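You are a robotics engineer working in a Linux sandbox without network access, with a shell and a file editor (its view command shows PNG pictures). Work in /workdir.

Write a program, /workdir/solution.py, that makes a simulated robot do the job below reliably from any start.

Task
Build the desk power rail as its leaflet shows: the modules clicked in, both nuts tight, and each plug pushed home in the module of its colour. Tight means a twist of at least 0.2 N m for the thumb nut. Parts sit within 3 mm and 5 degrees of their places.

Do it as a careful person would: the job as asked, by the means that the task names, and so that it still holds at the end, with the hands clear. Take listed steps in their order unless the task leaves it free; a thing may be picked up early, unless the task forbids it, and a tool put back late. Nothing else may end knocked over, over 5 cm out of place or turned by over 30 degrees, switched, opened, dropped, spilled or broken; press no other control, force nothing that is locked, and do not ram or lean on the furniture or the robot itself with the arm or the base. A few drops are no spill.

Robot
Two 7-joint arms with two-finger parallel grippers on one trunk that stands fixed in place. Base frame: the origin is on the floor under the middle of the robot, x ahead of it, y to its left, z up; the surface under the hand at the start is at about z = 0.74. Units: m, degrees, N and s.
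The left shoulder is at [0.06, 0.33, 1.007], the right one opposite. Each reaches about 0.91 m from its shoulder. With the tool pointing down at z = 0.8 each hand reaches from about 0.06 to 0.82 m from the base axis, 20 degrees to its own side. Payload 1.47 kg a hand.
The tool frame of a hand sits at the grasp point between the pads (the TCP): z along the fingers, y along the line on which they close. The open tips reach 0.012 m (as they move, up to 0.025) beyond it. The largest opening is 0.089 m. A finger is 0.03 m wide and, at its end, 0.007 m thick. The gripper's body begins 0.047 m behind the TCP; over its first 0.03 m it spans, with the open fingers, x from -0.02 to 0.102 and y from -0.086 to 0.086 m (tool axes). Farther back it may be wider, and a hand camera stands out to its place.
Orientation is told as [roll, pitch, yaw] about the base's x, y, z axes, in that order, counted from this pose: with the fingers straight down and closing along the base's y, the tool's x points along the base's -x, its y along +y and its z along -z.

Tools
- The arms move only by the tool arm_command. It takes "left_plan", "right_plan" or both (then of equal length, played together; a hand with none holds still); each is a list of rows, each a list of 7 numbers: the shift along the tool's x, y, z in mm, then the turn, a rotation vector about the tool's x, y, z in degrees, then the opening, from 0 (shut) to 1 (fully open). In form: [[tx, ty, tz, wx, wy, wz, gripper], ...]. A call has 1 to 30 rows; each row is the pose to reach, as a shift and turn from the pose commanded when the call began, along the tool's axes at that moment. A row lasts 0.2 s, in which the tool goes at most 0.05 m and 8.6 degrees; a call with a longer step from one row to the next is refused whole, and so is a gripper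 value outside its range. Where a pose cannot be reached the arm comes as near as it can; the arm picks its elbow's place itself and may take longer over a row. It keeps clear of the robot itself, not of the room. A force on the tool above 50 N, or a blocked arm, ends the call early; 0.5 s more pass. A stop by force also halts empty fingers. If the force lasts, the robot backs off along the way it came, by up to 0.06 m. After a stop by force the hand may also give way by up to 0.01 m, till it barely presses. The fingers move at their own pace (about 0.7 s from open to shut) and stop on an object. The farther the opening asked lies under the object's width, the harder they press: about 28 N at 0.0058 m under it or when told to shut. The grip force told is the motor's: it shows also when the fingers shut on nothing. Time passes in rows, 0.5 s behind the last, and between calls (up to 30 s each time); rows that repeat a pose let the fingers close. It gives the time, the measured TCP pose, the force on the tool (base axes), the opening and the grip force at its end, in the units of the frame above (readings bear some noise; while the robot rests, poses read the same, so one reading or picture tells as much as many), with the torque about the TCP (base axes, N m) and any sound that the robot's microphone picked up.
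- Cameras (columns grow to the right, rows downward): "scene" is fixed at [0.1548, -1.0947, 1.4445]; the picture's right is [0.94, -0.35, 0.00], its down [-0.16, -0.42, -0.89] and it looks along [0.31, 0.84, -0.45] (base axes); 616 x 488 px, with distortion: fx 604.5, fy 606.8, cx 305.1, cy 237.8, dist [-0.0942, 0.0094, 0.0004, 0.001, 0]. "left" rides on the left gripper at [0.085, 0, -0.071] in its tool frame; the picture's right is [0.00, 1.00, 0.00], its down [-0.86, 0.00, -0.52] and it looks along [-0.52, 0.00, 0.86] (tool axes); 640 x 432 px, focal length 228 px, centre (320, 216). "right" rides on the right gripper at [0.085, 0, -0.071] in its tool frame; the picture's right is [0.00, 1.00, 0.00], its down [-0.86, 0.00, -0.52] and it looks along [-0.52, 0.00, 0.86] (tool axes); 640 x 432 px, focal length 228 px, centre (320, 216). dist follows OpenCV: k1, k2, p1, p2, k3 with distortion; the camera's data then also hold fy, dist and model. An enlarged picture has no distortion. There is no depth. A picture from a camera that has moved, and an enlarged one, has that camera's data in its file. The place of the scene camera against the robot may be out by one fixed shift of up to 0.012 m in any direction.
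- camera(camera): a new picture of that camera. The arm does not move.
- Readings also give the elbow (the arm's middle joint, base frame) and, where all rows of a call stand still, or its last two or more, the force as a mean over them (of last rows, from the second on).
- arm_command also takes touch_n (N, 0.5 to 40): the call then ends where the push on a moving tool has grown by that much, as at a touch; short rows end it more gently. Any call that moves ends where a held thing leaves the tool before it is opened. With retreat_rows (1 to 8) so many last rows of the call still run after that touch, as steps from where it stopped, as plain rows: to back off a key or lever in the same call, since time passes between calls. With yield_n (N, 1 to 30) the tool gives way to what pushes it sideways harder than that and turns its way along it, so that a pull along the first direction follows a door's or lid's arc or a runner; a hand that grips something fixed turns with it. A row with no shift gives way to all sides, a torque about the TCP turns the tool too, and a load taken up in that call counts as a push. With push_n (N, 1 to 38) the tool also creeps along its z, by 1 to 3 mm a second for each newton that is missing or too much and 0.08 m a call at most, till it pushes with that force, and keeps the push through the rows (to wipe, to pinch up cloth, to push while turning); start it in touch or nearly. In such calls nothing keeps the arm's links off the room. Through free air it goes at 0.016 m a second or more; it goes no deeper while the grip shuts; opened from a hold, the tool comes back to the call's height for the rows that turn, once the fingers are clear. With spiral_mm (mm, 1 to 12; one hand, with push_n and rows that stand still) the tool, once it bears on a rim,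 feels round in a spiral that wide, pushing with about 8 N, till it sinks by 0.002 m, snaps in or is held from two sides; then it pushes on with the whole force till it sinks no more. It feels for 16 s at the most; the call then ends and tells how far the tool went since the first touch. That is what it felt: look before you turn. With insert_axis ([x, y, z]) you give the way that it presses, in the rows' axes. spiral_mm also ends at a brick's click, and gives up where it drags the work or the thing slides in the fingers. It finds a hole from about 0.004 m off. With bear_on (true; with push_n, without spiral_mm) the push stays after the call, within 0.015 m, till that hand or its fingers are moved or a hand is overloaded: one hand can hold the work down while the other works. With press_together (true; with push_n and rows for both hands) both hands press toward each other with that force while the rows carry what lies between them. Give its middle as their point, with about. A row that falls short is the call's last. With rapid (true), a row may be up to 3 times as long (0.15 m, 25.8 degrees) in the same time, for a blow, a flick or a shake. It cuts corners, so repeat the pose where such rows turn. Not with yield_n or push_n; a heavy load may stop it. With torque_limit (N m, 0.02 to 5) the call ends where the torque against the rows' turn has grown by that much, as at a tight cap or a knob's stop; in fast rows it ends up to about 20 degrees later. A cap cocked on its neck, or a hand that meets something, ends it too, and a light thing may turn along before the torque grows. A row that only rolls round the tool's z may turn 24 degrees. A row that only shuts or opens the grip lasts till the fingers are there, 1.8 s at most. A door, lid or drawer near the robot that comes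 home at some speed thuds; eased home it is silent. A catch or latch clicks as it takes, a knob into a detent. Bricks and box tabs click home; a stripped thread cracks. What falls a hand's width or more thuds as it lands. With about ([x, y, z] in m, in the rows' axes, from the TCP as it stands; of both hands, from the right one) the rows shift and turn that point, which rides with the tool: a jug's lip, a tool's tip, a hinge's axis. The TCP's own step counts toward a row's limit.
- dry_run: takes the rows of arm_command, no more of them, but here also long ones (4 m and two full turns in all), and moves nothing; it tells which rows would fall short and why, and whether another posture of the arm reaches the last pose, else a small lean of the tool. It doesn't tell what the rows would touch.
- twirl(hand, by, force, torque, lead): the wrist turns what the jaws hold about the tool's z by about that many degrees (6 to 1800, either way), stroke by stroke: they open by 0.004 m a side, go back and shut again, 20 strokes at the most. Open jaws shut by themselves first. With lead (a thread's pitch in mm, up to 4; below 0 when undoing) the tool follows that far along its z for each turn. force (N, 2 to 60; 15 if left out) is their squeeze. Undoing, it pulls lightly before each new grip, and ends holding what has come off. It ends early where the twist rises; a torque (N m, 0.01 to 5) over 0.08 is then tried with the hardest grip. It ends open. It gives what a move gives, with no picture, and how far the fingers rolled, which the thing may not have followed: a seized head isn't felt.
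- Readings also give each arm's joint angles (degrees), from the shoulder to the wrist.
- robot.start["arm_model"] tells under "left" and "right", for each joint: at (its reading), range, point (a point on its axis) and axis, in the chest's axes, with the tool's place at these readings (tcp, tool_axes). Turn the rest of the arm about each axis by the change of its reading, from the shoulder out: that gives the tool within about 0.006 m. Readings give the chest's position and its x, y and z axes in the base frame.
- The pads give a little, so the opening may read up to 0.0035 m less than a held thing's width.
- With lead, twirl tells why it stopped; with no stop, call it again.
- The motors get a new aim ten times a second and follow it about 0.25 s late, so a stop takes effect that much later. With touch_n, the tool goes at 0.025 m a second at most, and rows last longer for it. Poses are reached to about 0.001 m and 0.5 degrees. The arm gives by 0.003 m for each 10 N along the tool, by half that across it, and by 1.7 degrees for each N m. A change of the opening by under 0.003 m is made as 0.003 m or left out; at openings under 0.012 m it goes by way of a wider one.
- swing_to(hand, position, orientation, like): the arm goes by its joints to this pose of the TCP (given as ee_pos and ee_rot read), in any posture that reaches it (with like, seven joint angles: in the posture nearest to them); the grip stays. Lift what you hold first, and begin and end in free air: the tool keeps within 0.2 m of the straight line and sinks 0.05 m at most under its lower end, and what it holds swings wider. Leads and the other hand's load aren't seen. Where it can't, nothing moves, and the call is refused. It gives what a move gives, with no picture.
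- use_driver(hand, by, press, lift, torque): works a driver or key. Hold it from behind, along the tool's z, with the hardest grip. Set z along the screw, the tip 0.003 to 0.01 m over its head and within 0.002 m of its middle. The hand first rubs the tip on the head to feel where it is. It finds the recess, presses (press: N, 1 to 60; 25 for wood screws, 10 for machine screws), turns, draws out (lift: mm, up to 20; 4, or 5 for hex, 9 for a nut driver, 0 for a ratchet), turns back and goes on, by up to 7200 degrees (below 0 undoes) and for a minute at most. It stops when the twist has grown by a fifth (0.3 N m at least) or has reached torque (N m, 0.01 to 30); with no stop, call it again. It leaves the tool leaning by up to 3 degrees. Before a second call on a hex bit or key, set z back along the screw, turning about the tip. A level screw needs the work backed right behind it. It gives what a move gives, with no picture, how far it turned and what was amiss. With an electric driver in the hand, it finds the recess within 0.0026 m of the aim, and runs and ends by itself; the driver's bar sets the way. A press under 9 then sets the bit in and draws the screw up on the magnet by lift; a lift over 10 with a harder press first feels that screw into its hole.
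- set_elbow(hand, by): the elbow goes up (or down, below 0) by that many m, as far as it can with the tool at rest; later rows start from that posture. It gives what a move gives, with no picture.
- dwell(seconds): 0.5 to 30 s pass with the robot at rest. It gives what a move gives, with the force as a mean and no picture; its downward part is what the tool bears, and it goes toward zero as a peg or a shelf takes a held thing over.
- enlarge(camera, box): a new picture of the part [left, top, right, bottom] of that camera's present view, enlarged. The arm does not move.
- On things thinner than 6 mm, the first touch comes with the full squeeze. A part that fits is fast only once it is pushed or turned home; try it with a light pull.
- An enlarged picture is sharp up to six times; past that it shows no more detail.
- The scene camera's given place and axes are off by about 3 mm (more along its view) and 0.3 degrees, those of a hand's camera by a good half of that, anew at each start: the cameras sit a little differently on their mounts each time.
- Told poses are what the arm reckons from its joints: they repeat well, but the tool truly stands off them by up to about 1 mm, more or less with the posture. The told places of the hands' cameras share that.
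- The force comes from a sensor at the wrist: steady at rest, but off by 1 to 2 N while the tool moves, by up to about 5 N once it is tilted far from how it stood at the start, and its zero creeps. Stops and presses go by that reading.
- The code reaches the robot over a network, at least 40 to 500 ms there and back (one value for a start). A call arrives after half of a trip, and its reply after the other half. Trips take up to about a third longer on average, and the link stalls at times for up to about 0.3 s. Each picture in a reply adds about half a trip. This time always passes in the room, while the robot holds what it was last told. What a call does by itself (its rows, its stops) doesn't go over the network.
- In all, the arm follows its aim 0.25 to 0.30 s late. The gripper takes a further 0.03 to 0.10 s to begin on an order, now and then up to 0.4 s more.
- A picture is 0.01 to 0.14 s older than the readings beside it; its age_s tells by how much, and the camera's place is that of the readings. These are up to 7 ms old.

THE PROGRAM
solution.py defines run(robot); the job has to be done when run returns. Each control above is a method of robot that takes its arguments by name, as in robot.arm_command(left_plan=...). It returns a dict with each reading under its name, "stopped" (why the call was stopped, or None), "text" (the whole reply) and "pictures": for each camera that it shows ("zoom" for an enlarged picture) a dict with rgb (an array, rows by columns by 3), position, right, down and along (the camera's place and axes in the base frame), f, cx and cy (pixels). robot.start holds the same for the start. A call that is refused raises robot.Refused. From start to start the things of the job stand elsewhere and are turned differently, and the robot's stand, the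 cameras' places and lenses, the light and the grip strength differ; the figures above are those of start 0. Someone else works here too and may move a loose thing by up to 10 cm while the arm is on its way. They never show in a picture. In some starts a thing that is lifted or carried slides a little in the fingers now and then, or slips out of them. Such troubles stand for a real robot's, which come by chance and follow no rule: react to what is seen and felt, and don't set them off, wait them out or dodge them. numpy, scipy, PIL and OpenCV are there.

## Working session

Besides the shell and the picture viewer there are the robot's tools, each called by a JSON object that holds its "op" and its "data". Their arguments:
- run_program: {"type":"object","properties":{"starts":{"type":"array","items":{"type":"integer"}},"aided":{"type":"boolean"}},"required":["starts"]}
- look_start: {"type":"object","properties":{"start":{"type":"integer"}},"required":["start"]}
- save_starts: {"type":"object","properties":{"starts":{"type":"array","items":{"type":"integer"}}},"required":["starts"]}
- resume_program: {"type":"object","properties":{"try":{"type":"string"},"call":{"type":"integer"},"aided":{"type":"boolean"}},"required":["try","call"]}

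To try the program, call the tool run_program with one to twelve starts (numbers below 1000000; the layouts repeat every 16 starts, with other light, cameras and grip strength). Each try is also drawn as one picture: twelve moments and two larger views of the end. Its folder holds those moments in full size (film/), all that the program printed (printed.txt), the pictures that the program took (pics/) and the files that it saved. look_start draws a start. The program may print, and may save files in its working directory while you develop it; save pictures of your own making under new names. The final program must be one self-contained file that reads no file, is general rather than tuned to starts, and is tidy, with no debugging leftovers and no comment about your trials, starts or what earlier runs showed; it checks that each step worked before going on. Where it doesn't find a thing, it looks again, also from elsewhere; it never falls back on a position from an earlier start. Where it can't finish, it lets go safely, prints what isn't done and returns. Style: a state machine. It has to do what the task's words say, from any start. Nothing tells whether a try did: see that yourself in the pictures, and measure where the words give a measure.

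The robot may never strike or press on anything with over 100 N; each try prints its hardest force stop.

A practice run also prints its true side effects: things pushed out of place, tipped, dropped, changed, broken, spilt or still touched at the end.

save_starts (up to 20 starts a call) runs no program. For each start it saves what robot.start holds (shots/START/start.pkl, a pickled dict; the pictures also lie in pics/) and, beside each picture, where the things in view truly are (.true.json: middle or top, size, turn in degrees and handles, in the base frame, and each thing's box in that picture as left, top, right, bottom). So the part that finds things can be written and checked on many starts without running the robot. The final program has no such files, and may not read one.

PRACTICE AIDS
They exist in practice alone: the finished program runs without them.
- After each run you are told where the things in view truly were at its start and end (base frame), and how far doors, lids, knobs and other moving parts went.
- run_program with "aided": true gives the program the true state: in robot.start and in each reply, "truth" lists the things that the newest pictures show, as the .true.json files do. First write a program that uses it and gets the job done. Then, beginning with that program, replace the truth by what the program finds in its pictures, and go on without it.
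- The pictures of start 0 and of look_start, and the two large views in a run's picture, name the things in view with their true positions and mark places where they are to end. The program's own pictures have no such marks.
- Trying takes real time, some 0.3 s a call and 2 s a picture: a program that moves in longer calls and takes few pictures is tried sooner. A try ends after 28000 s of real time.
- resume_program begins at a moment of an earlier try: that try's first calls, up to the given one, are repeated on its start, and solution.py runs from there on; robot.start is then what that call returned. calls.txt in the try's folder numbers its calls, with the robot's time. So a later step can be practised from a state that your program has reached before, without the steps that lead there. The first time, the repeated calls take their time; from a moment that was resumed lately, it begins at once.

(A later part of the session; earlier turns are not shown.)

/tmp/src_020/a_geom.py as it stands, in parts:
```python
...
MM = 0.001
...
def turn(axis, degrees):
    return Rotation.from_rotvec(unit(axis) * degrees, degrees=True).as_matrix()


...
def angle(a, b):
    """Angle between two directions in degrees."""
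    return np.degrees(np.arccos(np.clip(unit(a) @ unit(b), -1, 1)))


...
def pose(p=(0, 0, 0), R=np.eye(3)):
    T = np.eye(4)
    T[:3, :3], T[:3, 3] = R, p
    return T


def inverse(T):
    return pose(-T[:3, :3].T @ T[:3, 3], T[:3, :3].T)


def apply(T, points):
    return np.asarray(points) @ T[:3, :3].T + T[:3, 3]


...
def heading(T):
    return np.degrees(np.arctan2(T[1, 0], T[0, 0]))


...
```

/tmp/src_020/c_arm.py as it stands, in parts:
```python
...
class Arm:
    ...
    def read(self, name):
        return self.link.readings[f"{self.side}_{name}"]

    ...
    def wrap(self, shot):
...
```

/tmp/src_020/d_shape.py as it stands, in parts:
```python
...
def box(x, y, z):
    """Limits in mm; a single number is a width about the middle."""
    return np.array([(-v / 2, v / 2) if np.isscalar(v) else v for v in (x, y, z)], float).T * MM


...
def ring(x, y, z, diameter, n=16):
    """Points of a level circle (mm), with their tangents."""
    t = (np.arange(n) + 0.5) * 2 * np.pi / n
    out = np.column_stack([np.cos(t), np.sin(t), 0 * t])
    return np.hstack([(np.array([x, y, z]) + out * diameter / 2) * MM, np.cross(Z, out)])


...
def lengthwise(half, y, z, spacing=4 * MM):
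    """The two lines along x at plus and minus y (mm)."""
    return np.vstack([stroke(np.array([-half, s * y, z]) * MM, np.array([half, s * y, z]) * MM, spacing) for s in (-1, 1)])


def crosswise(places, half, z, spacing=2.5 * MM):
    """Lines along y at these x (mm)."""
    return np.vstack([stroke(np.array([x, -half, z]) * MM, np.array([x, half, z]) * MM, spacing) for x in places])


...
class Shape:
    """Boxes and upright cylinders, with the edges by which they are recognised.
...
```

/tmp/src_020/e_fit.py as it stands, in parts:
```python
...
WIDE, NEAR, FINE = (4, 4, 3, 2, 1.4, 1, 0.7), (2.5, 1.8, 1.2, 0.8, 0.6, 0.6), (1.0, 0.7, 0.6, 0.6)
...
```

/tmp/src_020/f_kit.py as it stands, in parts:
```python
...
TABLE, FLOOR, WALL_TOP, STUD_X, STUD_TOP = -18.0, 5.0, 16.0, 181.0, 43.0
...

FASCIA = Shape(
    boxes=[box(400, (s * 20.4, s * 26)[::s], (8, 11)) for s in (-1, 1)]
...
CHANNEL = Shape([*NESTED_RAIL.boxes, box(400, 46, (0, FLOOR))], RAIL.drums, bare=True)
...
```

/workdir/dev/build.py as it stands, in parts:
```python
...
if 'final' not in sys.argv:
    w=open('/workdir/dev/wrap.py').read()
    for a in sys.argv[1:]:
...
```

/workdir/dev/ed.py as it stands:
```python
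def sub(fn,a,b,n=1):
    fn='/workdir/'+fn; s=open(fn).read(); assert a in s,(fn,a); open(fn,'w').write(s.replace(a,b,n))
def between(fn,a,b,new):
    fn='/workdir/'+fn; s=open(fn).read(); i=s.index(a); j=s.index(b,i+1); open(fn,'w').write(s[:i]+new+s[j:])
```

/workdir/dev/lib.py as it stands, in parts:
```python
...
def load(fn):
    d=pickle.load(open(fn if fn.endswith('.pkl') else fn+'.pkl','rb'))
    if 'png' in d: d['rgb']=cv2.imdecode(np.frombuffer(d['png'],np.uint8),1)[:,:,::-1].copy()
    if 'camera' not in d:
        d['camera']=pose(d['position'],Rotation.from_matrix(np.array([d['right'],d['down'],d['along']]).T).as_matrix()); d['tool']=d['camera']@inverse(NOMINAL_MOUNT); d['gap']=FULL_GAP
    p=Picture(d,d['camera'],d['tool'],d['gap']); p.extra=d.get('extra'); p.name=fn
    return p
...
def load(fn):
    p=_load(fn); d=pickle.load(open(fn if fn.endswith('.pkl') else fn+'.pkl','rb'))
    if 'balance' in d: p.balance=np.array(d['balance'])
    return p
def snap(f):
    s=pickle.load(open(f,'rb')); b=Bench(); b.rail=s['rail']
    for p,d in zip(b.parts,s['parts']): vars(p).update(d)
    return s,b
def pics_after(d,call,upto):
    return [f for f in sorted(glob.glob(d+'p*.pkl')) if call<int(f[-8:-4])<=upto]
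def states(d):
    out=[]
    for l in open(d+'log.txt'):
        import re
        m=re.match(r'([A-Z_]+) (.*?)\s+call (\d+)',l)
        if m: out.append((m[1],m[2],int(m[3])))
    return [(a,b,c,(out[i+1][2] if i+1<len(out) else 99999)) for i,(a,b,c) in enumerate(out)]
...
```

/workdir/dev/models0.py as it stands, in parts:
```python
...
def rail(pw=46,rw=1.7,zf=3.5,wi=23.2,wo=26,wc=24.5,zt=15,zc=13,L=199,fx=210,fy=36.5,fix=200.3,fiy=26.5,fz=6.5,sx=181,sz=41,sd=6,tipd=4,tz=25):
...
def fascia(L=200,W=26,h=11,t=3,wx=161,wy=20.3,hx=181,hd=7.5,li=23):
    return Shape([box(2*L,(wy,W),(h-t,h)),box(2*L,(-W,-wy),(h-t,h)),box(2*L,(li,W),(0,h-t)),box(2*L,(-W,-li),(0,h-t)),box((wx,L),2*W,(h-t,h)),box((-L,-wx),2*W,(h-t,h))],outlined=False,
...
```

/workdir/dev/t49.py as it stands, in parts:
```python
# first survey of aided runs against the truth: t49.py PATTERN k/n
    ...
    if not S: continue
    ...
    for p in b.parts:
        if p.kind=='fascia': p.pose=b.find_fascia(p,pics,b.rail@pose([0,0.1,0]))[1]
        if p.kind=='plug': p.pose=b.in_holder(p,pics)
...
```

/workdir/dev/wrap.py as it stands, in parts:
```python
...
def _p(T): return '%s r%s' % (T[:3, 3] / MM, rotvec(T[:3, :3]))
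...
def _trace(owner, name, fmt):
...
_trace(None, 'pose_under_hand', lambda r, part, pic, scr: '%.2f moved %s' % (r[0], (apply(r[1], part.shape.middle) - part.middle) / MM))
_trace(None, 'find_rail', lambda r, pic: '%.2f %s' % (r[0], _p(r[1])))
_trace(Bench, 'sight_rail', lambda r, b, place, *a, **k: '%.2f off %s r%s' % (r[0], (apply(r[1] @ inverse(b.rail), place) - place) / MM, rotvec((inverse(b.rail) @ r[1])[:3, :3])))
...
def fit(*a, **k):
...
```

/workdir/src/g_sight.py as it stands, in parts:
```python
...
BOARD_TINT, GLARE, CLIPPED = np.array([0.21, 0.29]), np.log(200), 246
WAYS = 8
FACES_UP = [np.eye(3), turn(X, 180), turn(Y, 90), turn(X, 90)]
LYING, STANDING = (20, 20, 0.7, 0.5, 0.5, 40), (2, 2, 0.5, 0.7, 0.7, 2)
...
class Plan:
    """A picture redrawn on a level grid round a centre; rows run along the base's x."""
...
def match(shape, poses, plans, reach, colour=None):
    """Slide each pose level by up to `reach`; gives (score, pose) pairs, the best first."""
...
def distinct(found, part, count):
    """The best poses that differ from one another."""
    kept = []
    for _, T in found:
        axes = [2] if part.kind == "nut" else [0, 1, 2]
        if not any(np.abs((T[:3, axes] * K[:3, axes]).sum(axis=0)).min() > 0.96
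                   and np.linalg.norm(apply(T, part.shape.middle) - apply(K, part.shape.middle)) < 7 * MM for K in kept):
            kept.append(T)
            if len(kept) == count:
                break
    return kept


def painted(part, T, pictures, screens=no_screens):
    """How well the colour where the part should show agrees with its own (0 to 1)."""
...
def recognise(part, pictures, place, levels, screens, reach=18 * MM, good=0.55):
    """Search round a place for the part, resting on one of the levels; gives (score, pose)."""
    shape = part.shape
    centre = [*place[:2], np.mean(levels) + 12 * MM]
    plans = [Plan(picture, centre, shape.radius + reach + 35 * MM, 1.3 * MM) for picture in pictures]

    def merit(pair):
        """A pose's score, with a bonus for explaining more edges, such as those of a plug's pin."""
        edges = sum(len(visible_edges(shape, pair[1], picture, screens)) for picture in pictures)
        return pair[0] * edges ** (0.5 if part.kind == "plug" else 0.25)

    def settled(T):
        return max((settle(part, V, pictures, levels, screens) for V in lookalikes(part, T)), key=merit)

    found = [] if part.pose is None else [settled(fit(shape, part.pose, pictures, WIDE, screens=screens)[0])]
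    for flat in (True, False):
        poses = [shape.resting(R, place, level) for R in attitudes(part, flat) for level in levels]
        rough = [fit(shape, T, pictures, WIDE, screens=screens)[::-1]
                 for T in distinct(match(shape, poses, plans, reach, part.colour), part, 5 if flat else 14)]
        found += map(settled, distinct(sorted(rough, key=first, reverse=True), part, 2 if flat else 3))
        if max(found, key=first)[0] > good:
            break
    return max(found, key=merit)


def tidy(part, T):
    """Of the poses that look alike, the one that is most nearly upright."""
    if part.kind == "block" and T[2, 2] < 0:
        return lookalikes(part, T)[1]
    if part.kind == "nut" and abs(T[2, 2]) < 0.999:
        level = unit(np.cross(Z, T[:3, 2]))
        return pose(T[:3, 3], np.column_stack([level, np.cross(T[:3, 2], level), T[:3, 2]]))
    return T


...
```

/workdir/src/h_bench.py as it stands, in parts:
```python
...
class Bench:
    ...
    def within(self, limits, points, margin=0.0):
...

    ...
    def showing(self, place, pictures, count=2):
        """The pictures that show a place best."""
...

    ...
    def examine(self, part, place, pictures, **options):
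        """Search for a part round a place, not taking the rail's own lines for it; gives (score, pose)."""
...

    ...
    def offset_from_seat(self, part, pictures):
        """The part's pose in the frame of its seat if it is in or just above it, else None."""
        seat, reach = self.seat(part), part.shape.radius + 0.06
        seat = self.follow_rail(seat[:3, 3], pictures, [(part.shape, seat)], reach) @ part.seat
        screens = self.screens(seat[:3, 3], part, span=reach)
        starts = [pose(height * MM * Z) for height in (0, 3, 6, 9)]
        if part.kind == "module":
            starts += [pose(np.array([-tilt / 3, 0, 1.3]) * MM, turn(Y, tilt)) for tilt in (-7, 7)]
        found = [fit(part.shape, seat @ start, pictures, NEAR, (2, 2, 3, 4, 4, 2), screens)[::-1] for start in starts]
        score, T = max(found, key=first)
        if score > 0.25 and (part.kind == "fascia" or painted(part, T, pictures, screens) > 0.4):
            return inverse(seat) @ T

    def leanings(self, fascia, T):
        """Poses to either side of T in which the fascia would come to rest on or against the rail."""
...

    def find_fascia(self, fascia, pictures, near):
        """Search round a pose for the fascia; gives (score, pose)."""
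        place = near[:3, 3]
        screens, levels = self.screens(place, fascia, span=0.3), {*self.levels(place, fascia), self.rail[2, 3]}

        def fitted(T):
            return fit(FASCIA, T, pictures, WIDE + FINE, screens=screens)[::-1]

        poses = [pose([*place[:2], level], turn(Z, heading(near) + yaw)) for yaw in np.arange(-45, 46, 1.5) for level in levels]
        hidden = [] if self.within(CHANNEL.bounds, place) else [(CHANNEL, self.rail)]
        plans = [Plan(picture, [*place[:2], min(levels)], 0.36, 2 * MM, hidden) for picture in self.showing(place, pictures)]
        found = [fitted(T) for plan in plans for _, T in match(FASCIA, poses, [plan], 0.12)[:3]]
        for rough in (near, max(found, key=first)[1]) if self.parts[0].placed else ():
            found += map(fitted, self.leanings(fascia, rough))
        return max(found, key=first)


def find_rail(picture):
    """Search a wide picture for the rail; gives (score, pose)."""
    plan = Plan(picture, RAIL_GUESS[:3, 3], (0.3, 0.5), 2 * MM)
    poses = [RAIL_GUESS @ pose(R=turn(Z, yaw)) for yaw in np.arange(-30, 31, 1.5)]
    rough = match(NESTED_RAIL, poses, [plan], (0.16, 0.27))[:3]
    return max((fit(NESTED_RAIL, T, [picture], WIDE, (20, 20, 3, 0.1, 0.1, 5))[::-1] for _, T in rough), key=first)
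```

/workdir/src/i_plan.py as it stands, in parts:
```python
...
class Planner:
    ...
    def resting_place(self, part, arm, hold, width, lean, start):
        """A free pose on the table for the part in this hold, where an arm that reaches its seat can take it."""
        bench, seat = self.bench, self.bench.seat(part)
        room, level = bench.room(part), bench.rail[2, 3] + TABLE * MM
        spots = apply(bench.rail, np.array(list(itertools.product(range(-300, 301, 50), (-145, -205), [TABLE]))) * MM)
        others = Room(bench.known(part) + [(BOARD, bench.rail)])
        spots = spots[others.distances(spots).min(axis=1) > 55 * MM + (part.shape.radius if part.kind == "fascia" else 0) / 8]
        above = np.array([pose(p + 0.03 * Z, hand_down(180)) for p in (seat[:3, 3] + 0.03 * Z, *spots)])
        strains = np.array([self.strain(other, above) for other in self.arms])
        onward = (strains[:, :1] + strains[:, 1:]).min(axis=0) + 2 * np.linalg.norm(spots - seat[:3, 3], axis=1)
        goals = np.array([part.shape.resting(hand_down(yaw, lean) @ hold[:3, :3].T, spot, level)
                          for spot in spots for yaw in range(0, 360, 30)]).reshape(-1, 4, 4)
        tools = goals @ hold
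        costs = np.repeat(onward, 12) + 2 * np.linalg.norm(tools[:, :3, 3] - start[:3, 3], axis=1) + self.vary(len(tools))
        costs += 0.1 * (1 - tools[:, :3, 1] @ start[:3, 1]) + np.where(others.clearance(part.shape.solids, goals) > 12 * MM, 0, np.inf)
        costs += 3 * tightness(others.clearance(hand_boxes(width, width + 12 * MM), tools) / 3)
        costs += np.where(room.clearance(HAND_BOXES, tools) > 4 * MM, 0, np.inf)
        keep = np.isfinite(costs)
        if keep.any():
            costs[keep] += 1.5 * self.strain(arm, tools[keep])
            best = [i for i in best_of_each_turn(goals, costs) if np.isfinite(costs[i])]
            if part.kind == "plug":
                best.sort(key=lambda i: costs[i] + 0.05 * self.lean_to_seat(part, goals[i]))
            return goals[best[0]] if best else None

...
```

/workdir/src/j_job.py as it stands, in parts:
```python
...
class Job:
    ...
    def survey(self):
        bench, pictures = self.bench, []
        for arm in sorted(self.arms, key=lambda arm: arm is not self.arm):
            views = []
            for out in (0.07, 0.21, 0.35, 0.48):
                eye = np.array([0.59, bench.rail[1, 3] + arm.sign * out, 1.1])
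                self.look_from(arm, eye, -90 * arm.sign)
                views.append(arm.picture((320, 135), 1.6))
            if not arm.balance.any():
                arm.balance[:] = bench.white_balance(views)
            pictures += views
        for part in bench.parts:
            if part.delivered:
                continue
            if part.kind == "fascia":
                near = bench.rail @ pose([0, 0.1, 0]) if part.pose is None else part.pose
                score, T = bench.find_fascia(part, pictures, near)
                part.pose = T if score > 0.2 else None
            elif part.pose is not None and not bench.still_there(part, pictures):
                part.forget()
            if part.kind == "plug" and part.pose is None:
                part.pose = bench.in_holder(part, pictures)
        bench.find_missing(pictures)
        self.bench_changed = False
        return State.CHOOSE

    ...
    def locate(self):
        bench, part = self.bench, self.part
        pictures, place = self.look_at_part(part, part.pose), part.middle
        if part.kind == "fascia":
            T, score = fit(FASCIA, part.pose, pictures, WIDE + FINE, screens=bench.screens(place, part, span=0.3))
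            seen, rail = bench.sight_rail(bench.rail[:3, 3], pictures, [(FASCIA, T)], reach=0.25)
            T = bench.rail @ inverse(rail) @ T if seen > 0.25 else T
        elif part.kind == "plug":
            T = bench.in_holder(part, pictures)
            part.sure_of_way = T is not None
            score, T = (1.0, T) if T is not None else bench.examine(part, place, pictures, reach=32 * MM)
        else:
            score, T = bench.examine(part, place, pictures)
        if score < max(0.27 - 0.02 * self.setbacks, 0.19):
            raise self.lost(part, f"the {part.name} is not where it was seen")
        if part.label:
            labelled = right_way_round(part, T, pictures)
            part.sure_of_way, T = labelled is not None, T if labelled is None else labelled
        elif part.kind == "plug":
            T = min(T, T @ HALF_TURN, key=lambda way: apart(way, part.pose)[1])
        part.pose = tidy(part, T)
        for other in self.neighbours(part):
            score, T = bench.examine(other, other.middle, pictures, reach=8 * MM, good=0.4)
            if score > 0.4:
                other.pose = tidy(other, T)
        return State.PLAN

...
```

```bash
cd /workdir && cat > /tmp/e6.py <<'E'
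exec(open('/workdir/dev/ed.py').read())
between('src/f_kit.py','FASCIA = Shape(','BLOCK = ','''FASCIA_ENDS = Shape(
    boxes=[box(400, (s * 20.4, s * 26)[::s], (8, 11)) for s in (-1, 1)]
    + [box(400, (s * 23, s * 26)[::s], (0, 8)) for s in (-1, 1)]
    + [box((s * 162, s * 200)[::s], 52, (8, 11)) for s in (-1, 1)],
    marks=[crosswise([-200, 200], 24, 11, 1.5 * MM), crosswise([-162, 162], 19, 11, 1.5 * MM),
           *(ring(s * STUD_X, 0, 11, 8) for s in (-1, 1))],
    bare=True)

FASCIA = Shape(
    boxes=FASCIA_ENDS.boxes,
    marks=[lengthwise(198, 26, 11), lengthwise(198, 26, 0), lengthwise(160, 20.4, 11), FASCIA_ENDS.marks],
    bare=True)

''')
sub('src/g_sight.py','''def tidy(part, T):''','''def ends_found(T, pictures, screens):
    """How well the fascia's ends show in this pose; its long edges alone are easily mistaken."""
    return fit(FASCIA_ENDS, T, pictures, FINE[1:3], (1, 0.1, 1, 0.5, 0.3, 0.1), screens, T[:3, :3])[1]


def settle_fascia(T, pictures, screens, slide=60):
    """Fit the fascia, sliding it lengthwise by up to this much (mm) till its ends show; gives (score, pose)."""
    found = []
    for along in sorted(range(-slide, slide + 1, 6), key=abs):
        fitted, score = fit(FASCIA, T @ pose(along * MM * X), pictures, WIDE + FINE, screens=screens)
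        found.append((min(score, ends_found(fitted, pictures, screens)), fitted))
        if found[-1][0] > FASCIA_SEEN:
            break
    return max(found, key=first)


def tidy(part, T):''')
sub('src/g_sight.py','WAYS = 8\n','WAYS, FASCIA_SEEN = 8, 0.38\n')
between('src/h_bench.py','    def find_fascia(','def find_rail(','''    def fascia_guesses(self, fascia, pictures, near):
        """Poses round a pose from which the fascia is worth fitting."""
        place = near[:3, 3]
        levels = {*self.levels(place, fascia), self.rail[2, 3]}
        poses = [pose([*place[:2], level], turn(Z, heading(near) + yaw)) for yaw in np.arange(-45, 46, 1.5) for level in levels]
        hidden = [] if self.within(CHANNEL.bounds, place) else [(CHANNEL, self.rail)]
        for picture in self.showing(place, pictures):
            plan = Plan(picture, [*place[:2], min(levels)], 0.36, 2 * MM, hidden)
            yield from (T for _, T in match(FASCIA, poses, [plan], 0.12)[:3])
        if self.parts[0].placed and self.within(CHANNEL.bounds, place, 0.045):
            yield from self.leanings(fascia, near)

    def find_fascia(self, fascia, pictures):
        """Search for the fascia where it was, then behind, on and before the rail; gives (score, pose)."""
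        rows, found = [self.rail @ pose([0, y, 0]) for y in (0.1, 0, -0.16)], []
        for near in rows if fascia.pose is None else [fascia.pose, *rows]:
            screens = self.screens(near[:3, 3], fascia, span=0.3)
            rough = [fit(FASCIA, T, pictures, WIDE, screens=screens)[::-1] for T in self.fascia_guesses(fascia, pictures, near)]
            found += [settle_fascia(T, pictures, screens, 0) for _, T in rough]
            if max(found, key=first)[0] < FASCIA_SEEN:
                found += [settle_fascia(T, pictures, screens) for T in distinct(rough, fascia, 4)]
            if max(found, key=first)[0] > FASCIA_SEEN:
                break
        return max(found, key=first)


''')
sub('src/g_sight.py','''    for _, T in found:
        axes = [2]''','''    for _, T in sorted(found, key=first, reverse=True):
        axes = [2]''')
sub('src/g_sight.py','distinct(sorted(rough, key=first, reverse=True), part, 2 if flat else 3)','distinct(rough, part, 2 if flat else 3)')
sub('src/g_sight.py','"""The best poses that differ from one another."""','"""Of (score, pose) pairs, the best poses that differ from one another."""')
sub('src/j_job.py','''                near = bench.rail @ pose([0, 0.1, 0]) if part.pose is None else part.pose
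                score, T = bench.find_fascia(part, pictures, near)
''','''                score, T = bench.find_fascia(part, pictures)
''')
sub('src/j_job.py','T, score = fit(FASCIA, part.pose, pictures, WIDE + FINE, screens=bench.screens(place, part, span=0.3))','score, T = settle_fascia(part.pose, pictures, bench.screens(place, part, span=0.3))')
sub('src/h_bench.py','''        if score > 0.25 and (part.kind == "fascia" or painted(part, T, pictures, screens) > 0.4):
            return inverse(seat) @ T
''','''        genuine = ends_found(T, pictures, screens) > 0.3 if part.kind == "fascia" else painted(part, T, pictures, screens) > 0.4
        if score > 0.25 and genuine:
            return inverse(seat) @ T
''')
sub('src/i_plan.py',' > 55 * MM + (part.shape.radius if part.kind == "fascia" else 0) / 8]',' > 55 * MM]')
sub('src/j_job.py','''            score, T = bench.examine(other, other.middle, pictures, reach=8 * MM, good=0.4)
            if score > 0.4:
                other.pose = tidy(other, T)
''','''            if len(bench.showing(other.middle, pictures)) > 1:
                score, T = bench.examine(other, other.middle, pictures, reach=8 * MM, good=0.4)
                other.pose = tidy(other, T) if score > 0.4 else other.pose
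''')
sub('dev/t49.py','b.find_fascia(p,pics,b.rail@pose([0,0.1,0]))','b.find_fascia(p,pics)')
sub('dev/wrap.py',"_trace(None, 'find_rail'","_trace(Bench, 'find_fascia', lambda r, *a: '%.2f %s' % (r[0], _p(r[1])))\n_trace(None, 'find_rail'")
E
python3 /tmp/e6.py; cat > dev/t68.py <<'E'
# fascia search regression
exec(open('/workdir/dev/lib.py').read())
k,n=map(int,sys.argv[2].split('/')); i=0
for d in sorted(glob.glob('/workdir/runs/%s_*/'%sys.argv[1])):
    firsts=0
    for st,name,a,e in states(d):
        if not (st=='SURVEY' and (name=='fascia' or 'first' in sys.argv and not name) or st=='LOCATE' and name=='fascia' and 'locate' in sys.argv): continue
        if 'first' in sys.argv and name: continue
        if 'locate' in sys.argv and st!='LOCATE': continue
        i+=1
        if i%n!=k: continue
        s,b=snap(d+'s%04d_%s.pkl'%(a,st)); part=b.parts[12]; pics=[load(f) for f in pics_after(d,a,e)]
        t=[t for p in pics for t in p.extra or [] if 'fascia' in t['name']]; t0=time.time()
        sc,T=b.find_fascia(part,pics) if st=='SURVEY' else settle_fascia(part.pose,pics,b.screens(part.middle,part,span=0.3))
        print(d[14:-1],st[0],a,'%.2f'%sc,*((((apply(T,FASCIA.middle)-t[0]['centre'])/MM).round(1),round(angle(T[:3,2],Z)),t[0]['tilt']) if t else ''),'%.0fs'%(time.time()-t0),flush=True)
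E
export OMP_NUM_THREADS=1 OPENBLAS_NUM_THREADS=1; timeout 570 python3 dev/t68.py '02?' 0/2 > /tmp/o1 2>&1 & timeout 570 python3 dev/t68.py '02?' 1/2 > /tmp/o2 2>&1; wait; sort /tmp/o1 /tmp/o2
```

```text
020_start48 S 658 0.53 [-0.4  0.3  1.7] 1 0 2s
020_start49 S 512 0.62 [ 0.8 -0.7  0.2] 0 0 2s
020_start53 S 626 0.54 [ 0.   0.7 -0. ] 8 9 9s
020_start61 S 570 0.61 [ 0.7 -0.2 -0.3] 46 45 8s
021_start128 S 639 0.31 [-59.5   2.6 -25.1] 10 6 63s
021_start130 S 700 0.66 [-0.4 -0.1 -2.2] 6 0 8s
021_start178 S 585 0.58 [-0.4 -0.9 -1.8] 1 0 2s
021_start48 S 569 0.55 [-0.2  1.7  0.8] 1 0 2s
021_start48 S 635 0.56 [-15.6 -10.6 -32.7] 2 39 23s
021_start53 S 576 0.48 [-0.3 -1.   0.5] 19 19 9s
021_start61 S 657 0.60 [ 0.1 -0.5 -0.9] 40 39 23s
021_start61 S 708 0.71 [249.3 -51.3   3.4] 3 0 23s
021_start61 S 725 0.73 [250.2 -54.2  11.7] 1 0 22s
021_start61 S 753 0.52 [241.5 -63.1  15.2] 1 0 23s
021_start61 S 783 0.67 [254.5 -63.2  17.2] 1 0 21s
021_start61 S 810 0.71 [254.3 -51.6  23.9] 3 0 20s
021_start61 S 840 0.71 [251.6 -50.9  13.4] 4 0 21s
021_start61 S 873 0.65 [251.2 -54.4  12. ] 1 0 23s
```

```bash
cd /workdir && wc -l src/*.py && cat src/h_bench.py
```

```text
    91 src/a_geom.py
    66 src/b_kin.py
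   263 src/c_arm.py
   147 src/d_shape.py
   106 src/e_fit.py
   151 src/f_kit.py
   347 src/g_sight.py
   286 src/h_bench.py
   275 src/i_plan.py
   498 src/j_job.py
  2230 total


# --------------------------------------------------------- the bench as known

class Room:
    """The solids of (shape, pose) pairs as boxes, to be kept clear of."""

    def __init__(self, things):
        solids = [(solid, T) for shape, T in things for solid in shape.solids]
        self.centres = np.array([apply(T, solid.mean(axis=0)) for solid, T in solids])
        self.axes = np.array([T[:3, :3] for _, T in solids])
        self.halves = np.array([(solid[1] - solid[0]) / 2 for solid, _ in solids])

    def local(self, points, which=slice(None)):
        return np.einsum("...ok,okj->...oj", points[..., None, :] - self.centres[which], self.axes[which])

    def distances(self, points, which=slice(None)):
        return np.linalg.norm(np.maximum(np.abs(self.local(points, which)) - self.halves[which], 0), axis=-1)

    def clearance(self, boxes, poses, far=15 * MM):
        """For each pose, the least gap (up to `far`) between the room and boxes that ride with it."""
        poses = np.asarray(poses)
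        R, halves = poses[:, :3, :3], (boxes[:, 1] - boxes[:, 0]) / 2
        centres, radii = boxes.mean(axis=1) @ R.transpose(0, 2, 1) + poses[:, None, :3, 3], np.linalg.norm(halves, axis=1)
        gaps = np.full(len(poses), far)
        for b, (half, radius) in enumerate(zip(halves, radii)):
            n, o = np.nonzero(self.distances(centres[:, b]) < radius + far)
            own = R[n].transpose(0, 2, 1) @ self.axes[o]
            ways = np.concatenate([own, np.broadcast_to(np.eye(3), own.shape),
                                   np.cross(own[:, :, None], np.eye(3)).reshape(-1, 9, 3)], axis=1)
            ways /= np.maximum(np.linalg.norm(ways, axis=2, keepdims=True), 1e-6)
            offset = np.einsum("nk,nkj->nj", centres[n, b] - self.centres[o], self.axes[o])
            gap = (np.abs(ways @ offset[..., None]) - np.abs(ways) @ self.halves[o][..., None])[..., 0] \
                - np.abs(ways @ own.transpose(0, 2, 1)) @ half
            np.minimum.at(gaps, n, gap.max(axis=1))
        return gaps

    def heights(self, places):
        """The height of the topmost surface at each place."""
        start, way = self.local(places * [1, 1, 0]), self.axes[:, 2] + 1e-12
        a, b = (-self.halves - start) / way, (self.halves - start) / way
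        bottom, top = np.minimum(a, b).max(axis=2), np.maximum(a, b).min(axis=2)
        return np.where(bottom < top, top, 0.0).max(axis=1)


class Bench:
    """The rail's pose and the parts, and what follows from them."""

    def __init__(self):
        self.rail, self.parts, self.decoys = None, leaflet_parts(), []

    def seat(self, part):
        return self.rail @ part.seat

    def known(self, *without):
        return [(part.shape, part.pose) for part in self.parts if part.pose is not None and part not in without]

    def fixtures(self):
        return [(shape, self.rail) for shape in (BOARD, HOLDER, CHANNEL, CLOTH, FURNITURE)] \
            + [(LEAFLET, self.rail @ LEAFLET_FOOT)]

    def room(self, *without):
        return Room(self.fixtures() + self.known(*without))

    def screens(self, place, *without, rail=True, span=0.1):
        """Gives, for a picture, what may hide things round this place."""
        things = [(shape, T, 0.7 * MM) for shape, T in self.known(*without)]
        things += [(shape, self.rail, -1.5 * MM) for shape in (BOARD, HOLDER, CHANNEL)[:2 + rail]]
        things = [thing for thing in things if Room([thing[:2]]).distances(place).min() < span]
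        return lambda picture: [*things, (picture.fingers, picture.tool, 1.5 * MM)]

    def levels(self, place, *without):
        """The heights of the surfaces on which something round this place may rest."""
        around = place + np.vstack([ring(0, 0, 0, d, n)[:, :3] for d, n in ((10, 5), (35, 12), (70, 16))])
        heights = self.room(*without).heights(around)
        heights = heights[(heights > self.rail[2, 3] - 0.025) & (heights < self.rail[2, 3] + 0.04)]
        values, counts = np.unique(np.round(heights / (0.5 * MM)) * 0.5 * MM, return_counts=True)
        return sorted(values[np.argsort(-counts)][:3]) or [self.rail[2, 3] + TABLE * MM]

    def within(self, limits, points, margin=0.0):
        local = apply(inverse(self.rail), points)[..., :2]
        return ((local > limits[0, :2] - margin) & (local < limits[1, :2] + margin)).all(axis=-1)

    def sight_rail(self, place, pictures, loose=(), along=2.0, reach=0.09):
        """The rail's pose as these pictures show it round a place; gives (score, pose)."""
        back = inverse(self.rail)
        members = [(RAIL, np.eye(4))] + [(part.shape, part.seat) for part in self.parts if part.placed
                                         and Room([(part.shape, self.seat(part))]).distances(place).min() < reach]
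        things = [(shape, T, 1.5 * MM) for shape, T in loose]

        def screens(picture):
            return [*things, (picture.fingers, picture.tool, 1.5 * MM)]

        def fitted(start, reaches):
            return fit(assembly, start, pictures, reaches, (along, 2, 1, 0.15, 0.15, 0.5), screens, self.rail[:3, :3])[::-1]

        assembly = Assembly(members, apply(back, place), reach)
        rail = fitted(self.rail, WIDE)[1]
        for axis in (1, 0) if along > 1 else (1,):
            places = np.tile(apply(back, rail[:3, 3]) * [1, 1, 0], (9, 1))
            places[:, axis] = np.linspace(-4, 4, 9) * MM
            rail = max((fitted(self.rail @ pose(start), FINE[:3]) for start in places), key=first)[1]
        return fitted(rail, FINE)

    def white_balance(self, pictures):
        """A camera's colour cast, from the bare board."""
        grid = np.stack(np.meshgrid(np.arange(-370, 370, 8), np.arange(-64, 230, 8), 0), axis=-1).reshape(-1, 3) * MM
        grid = grid[(np.abs(grid[:, 0]) > 215 * MM) | (np.abs(grid[:, 1] - 42 * MM) > 85 * MM)]
        colours = np.vstack([sample(picture, apply(self.rail, grid)) for picture in pictures])
        return np.median(tones(colours, 0)[1], axis=0) - BOARD_TINT

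    def plans(self, pictures):
        """The pictures redrawn over the whole bench, with the known parts left out."""
        centre = apply(self.rail, SEARCH_AREA.mean(axis=0) + 10 * MM * Z)
        half = np.abs(self.rail[:2, :2]) @ (SEARCH_AREA[1, :2] - SEARCH_AREA[0, :2]) / 2
        return [Plan(picture, centre, half, 2.5 * MM, self.known()) for picture in pictures]

    def spots(self, colour, plans, count=4):
        """(Strength, place) pairs where something of this colour shows that is not accounted for."""
        points = plans[0].points
        wood = self.within(BOARD.bounds, points, -10 * MM) & ~self.within(CHANNEL.bounds, points, 2 * MM)
        votes = views = 0
        for plan in plans:
            paint = plan.paint(colour)
            if colour == "white":
                paint *= ramp(plan.contrast, 0.12, 0.28)
            elif colour == "black":
                paint = np.maximum(paint * ramp(-plan.contrast, 0.25, 0.5), 0.5 * plan.paint("red"))
            elif colour == "grey":
                paint *= wood * (1 - ramp(np.abs(plan.contrast + 0.1), 0.25, 0.45))
            votes, views = votes + paint * plan.seen, views + plan.seen
        share = (votes / np.maximum(views, 1) * self.within(SEARCH_AREA, points)).astype(np.float32)
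        share = cv2.GaussianBlur(share, (0, 0), 5.5 if colour == "black" else 3.5)
        peaks = (share >= cv2.dilate(share, np.ones((13, 13), np.uint8))) & (share > 0.15)
        found = []
        for strength, place in sorted(zip(share[peaks], points[peaks]), key=first, reverse=True):
            weight = np.maximum(share * (np.linalg.norm(points - place, axis=2) < 25 * MM) - 0.5 * strength, 0)
            if all(np.linalg.norm(place - other) > 25 * MM for _, other in found):
                found.append((float(strength), np.tensordot(weight, points, 2) / weight.sum()))
        return [spot for spot in found[:count] if spot[0] > 0.4 * found[0][0]]

    def outlines(self, part, pictures, place, levels, reach, hidden=()):
        """(Strength, place) pairs within reach of a place where the edges look like the part's."""
        plans = [Plan(p, [*place[:2], np.mean(levels) + 12 * MM], 0.17, 2 * MM, hidden) for p in self.showing(place, pictures)]
        poses = [part.shape.resting(R, place, level) for R in attitudes(part, True) for level in levels]
        found = match(part.shape, poses, plans, reach, part.colour)
        return [(0.4, apply(T, part.shape.middle)) for T in distinct(found, part, 3)]

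    def strays(self, part, pictures):
        """Where a lost part may be that its colour does not give away: near where it was, or on the built rail."""
        place, spots = part.last_seen, []
        if part.colour not in COLOURS:
            spots += self.outlines(part, pictures, place, self.levels(place, part), 0.11, self.known())
        if self.parts[0].placed and self.within(CHANNEL.bounds, place, 0.07):
            top = apply(self.rail, [apply(inverse(self.rail), place)[0], 0, (FLOOR + MODULE_HEIGHT) * MM])
            spots += self.outlines(part, pictures, top, [top[2]], np.abs(self.rail[:2, :2]) @ [0.09, 0.025])
        return spots

    def showing(self, place, pictures, count=2):
        """The pictures that show a place best."""
        def border(picture):
            pixel = picture.project(place)
            return min(*pixel, *(picture.size - pixel)) / picture.f * np.linalg.norm(picture.eye - place)
        ranked = sorted(pictures, key=border, reverse=True)
        return [p for p in ranked if border(p) > 22 * MM][:count] or ranked[:1]

    def see_through(self, part, T, pictures):
        """How plainly the rail's lines show where a part in this pose would hide them (0 to 1)."""
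        strengths = [0.0] * 10
        for picture in pictures:
            lines = visible_edges(RAIL, self.rail, picture, self.screens(T[:3, 3], part, rail=False))
            lines = lines[~unscreened(picture, apply(self.rail, lines[:, :3]), lambda _: [(part.shape, T, -3 * MM)])]
            if len(lines):
                strengths += list(measure(lines, self.rail, picture, 1.5 * MM)[1])
        return float(np.mean(strengths))

    def examine(self, part, place, pictures, **options):
        """Search for a part round a place, not taking the rail's own lines for it; gives (score, pose)."""
        pictures = self.showing(place, pictures)
        score, T = recognise(part, pictures, place, self.levels(place, part), self.screens(place, part), **options)
        return score * (1 - ramp(self.see_through(part, T, pictures), 0.5, 0.75)), T

    def find_missing(self, pictures, least=0.2):
        """Share out the things that the pictures show among the parts that have no pose."""
        missing = [part for part in self.parts if part.pose is None and part.kind != "fascia"]
        plans, places, found = self.plans(pictures), [], {}
        for part in {part.looks: part for part in missing}.values():
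            spots = self.spots(part.colour, plans)
            if part.last_seen is not None:
                spots += self.strays(part, pictures)
            for strength, place in spots:
                score, T = self.examine(part, place, pictures, good=0.45)
                middle = apply(T, part.shape.middle)
                if score > least and Room(self.known() + [(CHANNEL, self.rail)]).distances(middle).min() > 2 * MM:
                    k = next((k for k, other in enumerate(places) if np.linalg.norm(other - middle) < 21 * MM), len(places))
                    places[k:k + 1] = places[k:k + 1] or [middle]
                    doubts = sum(looks == part.looks and np.linalg.norm(middle - other) < 20 * MM for looks, other in self.decoys)
                    entry = score * (0.3 + 0.7 * ramp(strength, 0.1, 0.85)) * 0.4 ** doubts, tidy(part, T)
                    found[part.looks, k] = max(entry, found.get((part.looks, k), entry), key=first)
        scores = np.array([[found.get((part.looks, k), [0])[0] for k in range(len(places))] for part in missing])
        for i, k in zip(*linear_sum_assignment(scores.reshape(len(missing), len(places)), maximize=True)):
            if scores[i, k]:
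                missing[i].pose = found[missing[i].looks, k][1]

    def in_holder(self, plug, pictures):
        """The pose of a plug if it stands in its holder, else None."""
        T = self.rail @ pose(np.array([plug.stand, HOLDER_Y, HOLDER_TOP]) * MM)
        views, screens = self.showing(T[:3, 3], pictures, 3), self.screens(T[:3, 3], plug)
        T, score = fit(plug.shape, T, views, WIDE, STANDING, screens)
        if score > 0.2 and painted(plug, T, views, screens) > 0.5:
            return T

    def still_there(self, part, pictures):
        """Whether the pictures show a part where it is believed to lie."""
        place = part.middle
        score, T = settle(part, part.pose, self.showing(place, pictures), self.levels(place, part), self.screens(place, part))
        return score > 0.22 and np.linalg.norm(apply(T, part.shape.middle) - place) < 6 * MM

    def follow_rail(self, place, pictures, loose, reach):
        """Sight the rail round a place and keep up with a board that has slid; gives the sighted pose."""
        score, rail = self.sight_rail(place, pictures, loose, reach=reach)
        if score < 0.2:
            return self.rail
        slide = 0.5 * (apply(rail @ inverse(self.rail), place) - place) * [1, 1, 0]
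        self.rail = shifted(self.rail, slide)
        for part in self.parts:
            part.pose = shifted(part.pose, slide) if part.placed else part.pose
        return rail

    def offset_from_seat(self, part, pictures):
        """The part's pose in the frame of its seat if it is in or just above it, else None."""
        seat, reach = self.seat(part), part.shape.radius + 0.06
        seat = self.follow_rail(seat[:3, 3], pictures, [(part.shape, seat)], reach) @ part.seat
        screens = self.screens(seat[:3, 3], part, span=reach)
        starts = [pose(height * MM * Z) for height in (0, 3, 6, 9)]
        if part.kind == "module":
            starts += [pose(np.array([-tilt / 3, 0, 1.3]) * MM, turn(Y, tilt)) for tilt in (-7, 7)]
        found = [fit(part.shape, seat @ start, pictures, NEAR, (2, 2, 3, 4, 4, 2), screens)[::-1] for start in starts]
        score, T = max(found, key=first)
        genuine = ends_found(T, pictures, screens) > 0.3 if part.kind == "fascia" else painted(part, T, pictures, screens) > 0.4
        if score > 0.25 and genuine:
            return inverse(seat) @ T

    def leanings(self, fascia, T):
        """Poses to either side of T in which the fascia would come to rest on or against the rail."""
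        room, flat = self.room(fascia), turn(Z, heading(T))
        foot = np.append(apply(T, FASCIA.middle)[:2], self.rail[2, 3])
        heights, rolls = np.array(list(itertools.product(np.arange(6, 56, 2) * MM, range(-48, 49, 6)))).T
        poses = np.array([pose(foot + height * Z, flat @ turn(X, roll)) for height, roll in zip(heights, rolls)])
        for aside in np.arange(-30, 31, 3) * MM:
            moved = pose(aside * flat[:, 1]) @ poses @ pose(-FASCIA.middle)
            gaps = room.clearance(FASCIA.solids, moved, 3 * MM)
            yield moved[np.argmin(np.where(gaps > -1 * MM, heights - gaps, np.inf))]

    def fascia_guesses(self, fascia, pictures, near):
        """Poses round a pose from which the fascia is worth fitting."""
        place = near[:3, 3]
        levels = {*self.levels(place, fascia), self.rail[2, 3]}
        poses = [pose([*place[:2], level], turn(Z, heading(near) + yaw)) for yaw in np.arange(-45, 46, 1.5) for level in levels]
        hidden = [] if self.within(CHANNEL.bounds, place) else [(CHANNEL, self.rail)]
        for picture in self.showing(place, pictures):
            plan = Plan(picture, [*place[:2], min(levels)], 0.36, 2 * MM, hidden)
            yield from (T for _, T in match(FASCIA, poses, [plan], 0.12)[:3])
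        if self.parts[0].placed and self.within(CHANNEL.bounds, place, 0.045):
            yield from self.leanings(fascia, near)

    def find_fascia(self, fascia, pictures):
        """Search for the fascia where it was, then behind, on and before the rail; gives (score, pose)."""
        rows, found = [self.rail @ pose([0, y, 0]) for y in (0.1, 0, -0.16)], []
        for near in rows if fascia.pose is None else [fascia.pose, *rows]:
            screens = self.screens(near[:3, 3], fascia, span=0.3)
            rough = [fit(FASCIA, T, pictures, WIDE, screens=screens)[::-1] for T in self.fascia_guesses(fascia, pictures, near)]
            found += [settle_fascia(T, pictures, screens, 0) for _, T in rough]
            if max(found, key=first)[0] < FASCIA_SEEN:
                found += [settle_fascia(T, pictures, screens) for T in distinct(rough, fascia, 4)]
            if max(found, key=first)[0] > FASCIA_SEEN:
                break
        return max(found, key=first)


def find_rail(picture):
    """Search a wide picture for the rail; gives (score, pose)."""
    plan = Plan(picture, RAIL_GUESS[:3, 3], (0.3, 0.5), 2 * MM)
    poses = [RAIL_GUESS @ pose(R=turn(Z, yaw)) for yaw in np.arange(-30, 31, 1.5)]
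    rough = match(NESTED_RAIL, poses, [plan], (0.16, 0.27))[:3]
    return max((fit(NESTED_RAIL, T, [picture], WIDE, (20, 20, 3, 0.1, 0.1, 5))[::-1] for _, T in rough), key=first)
```

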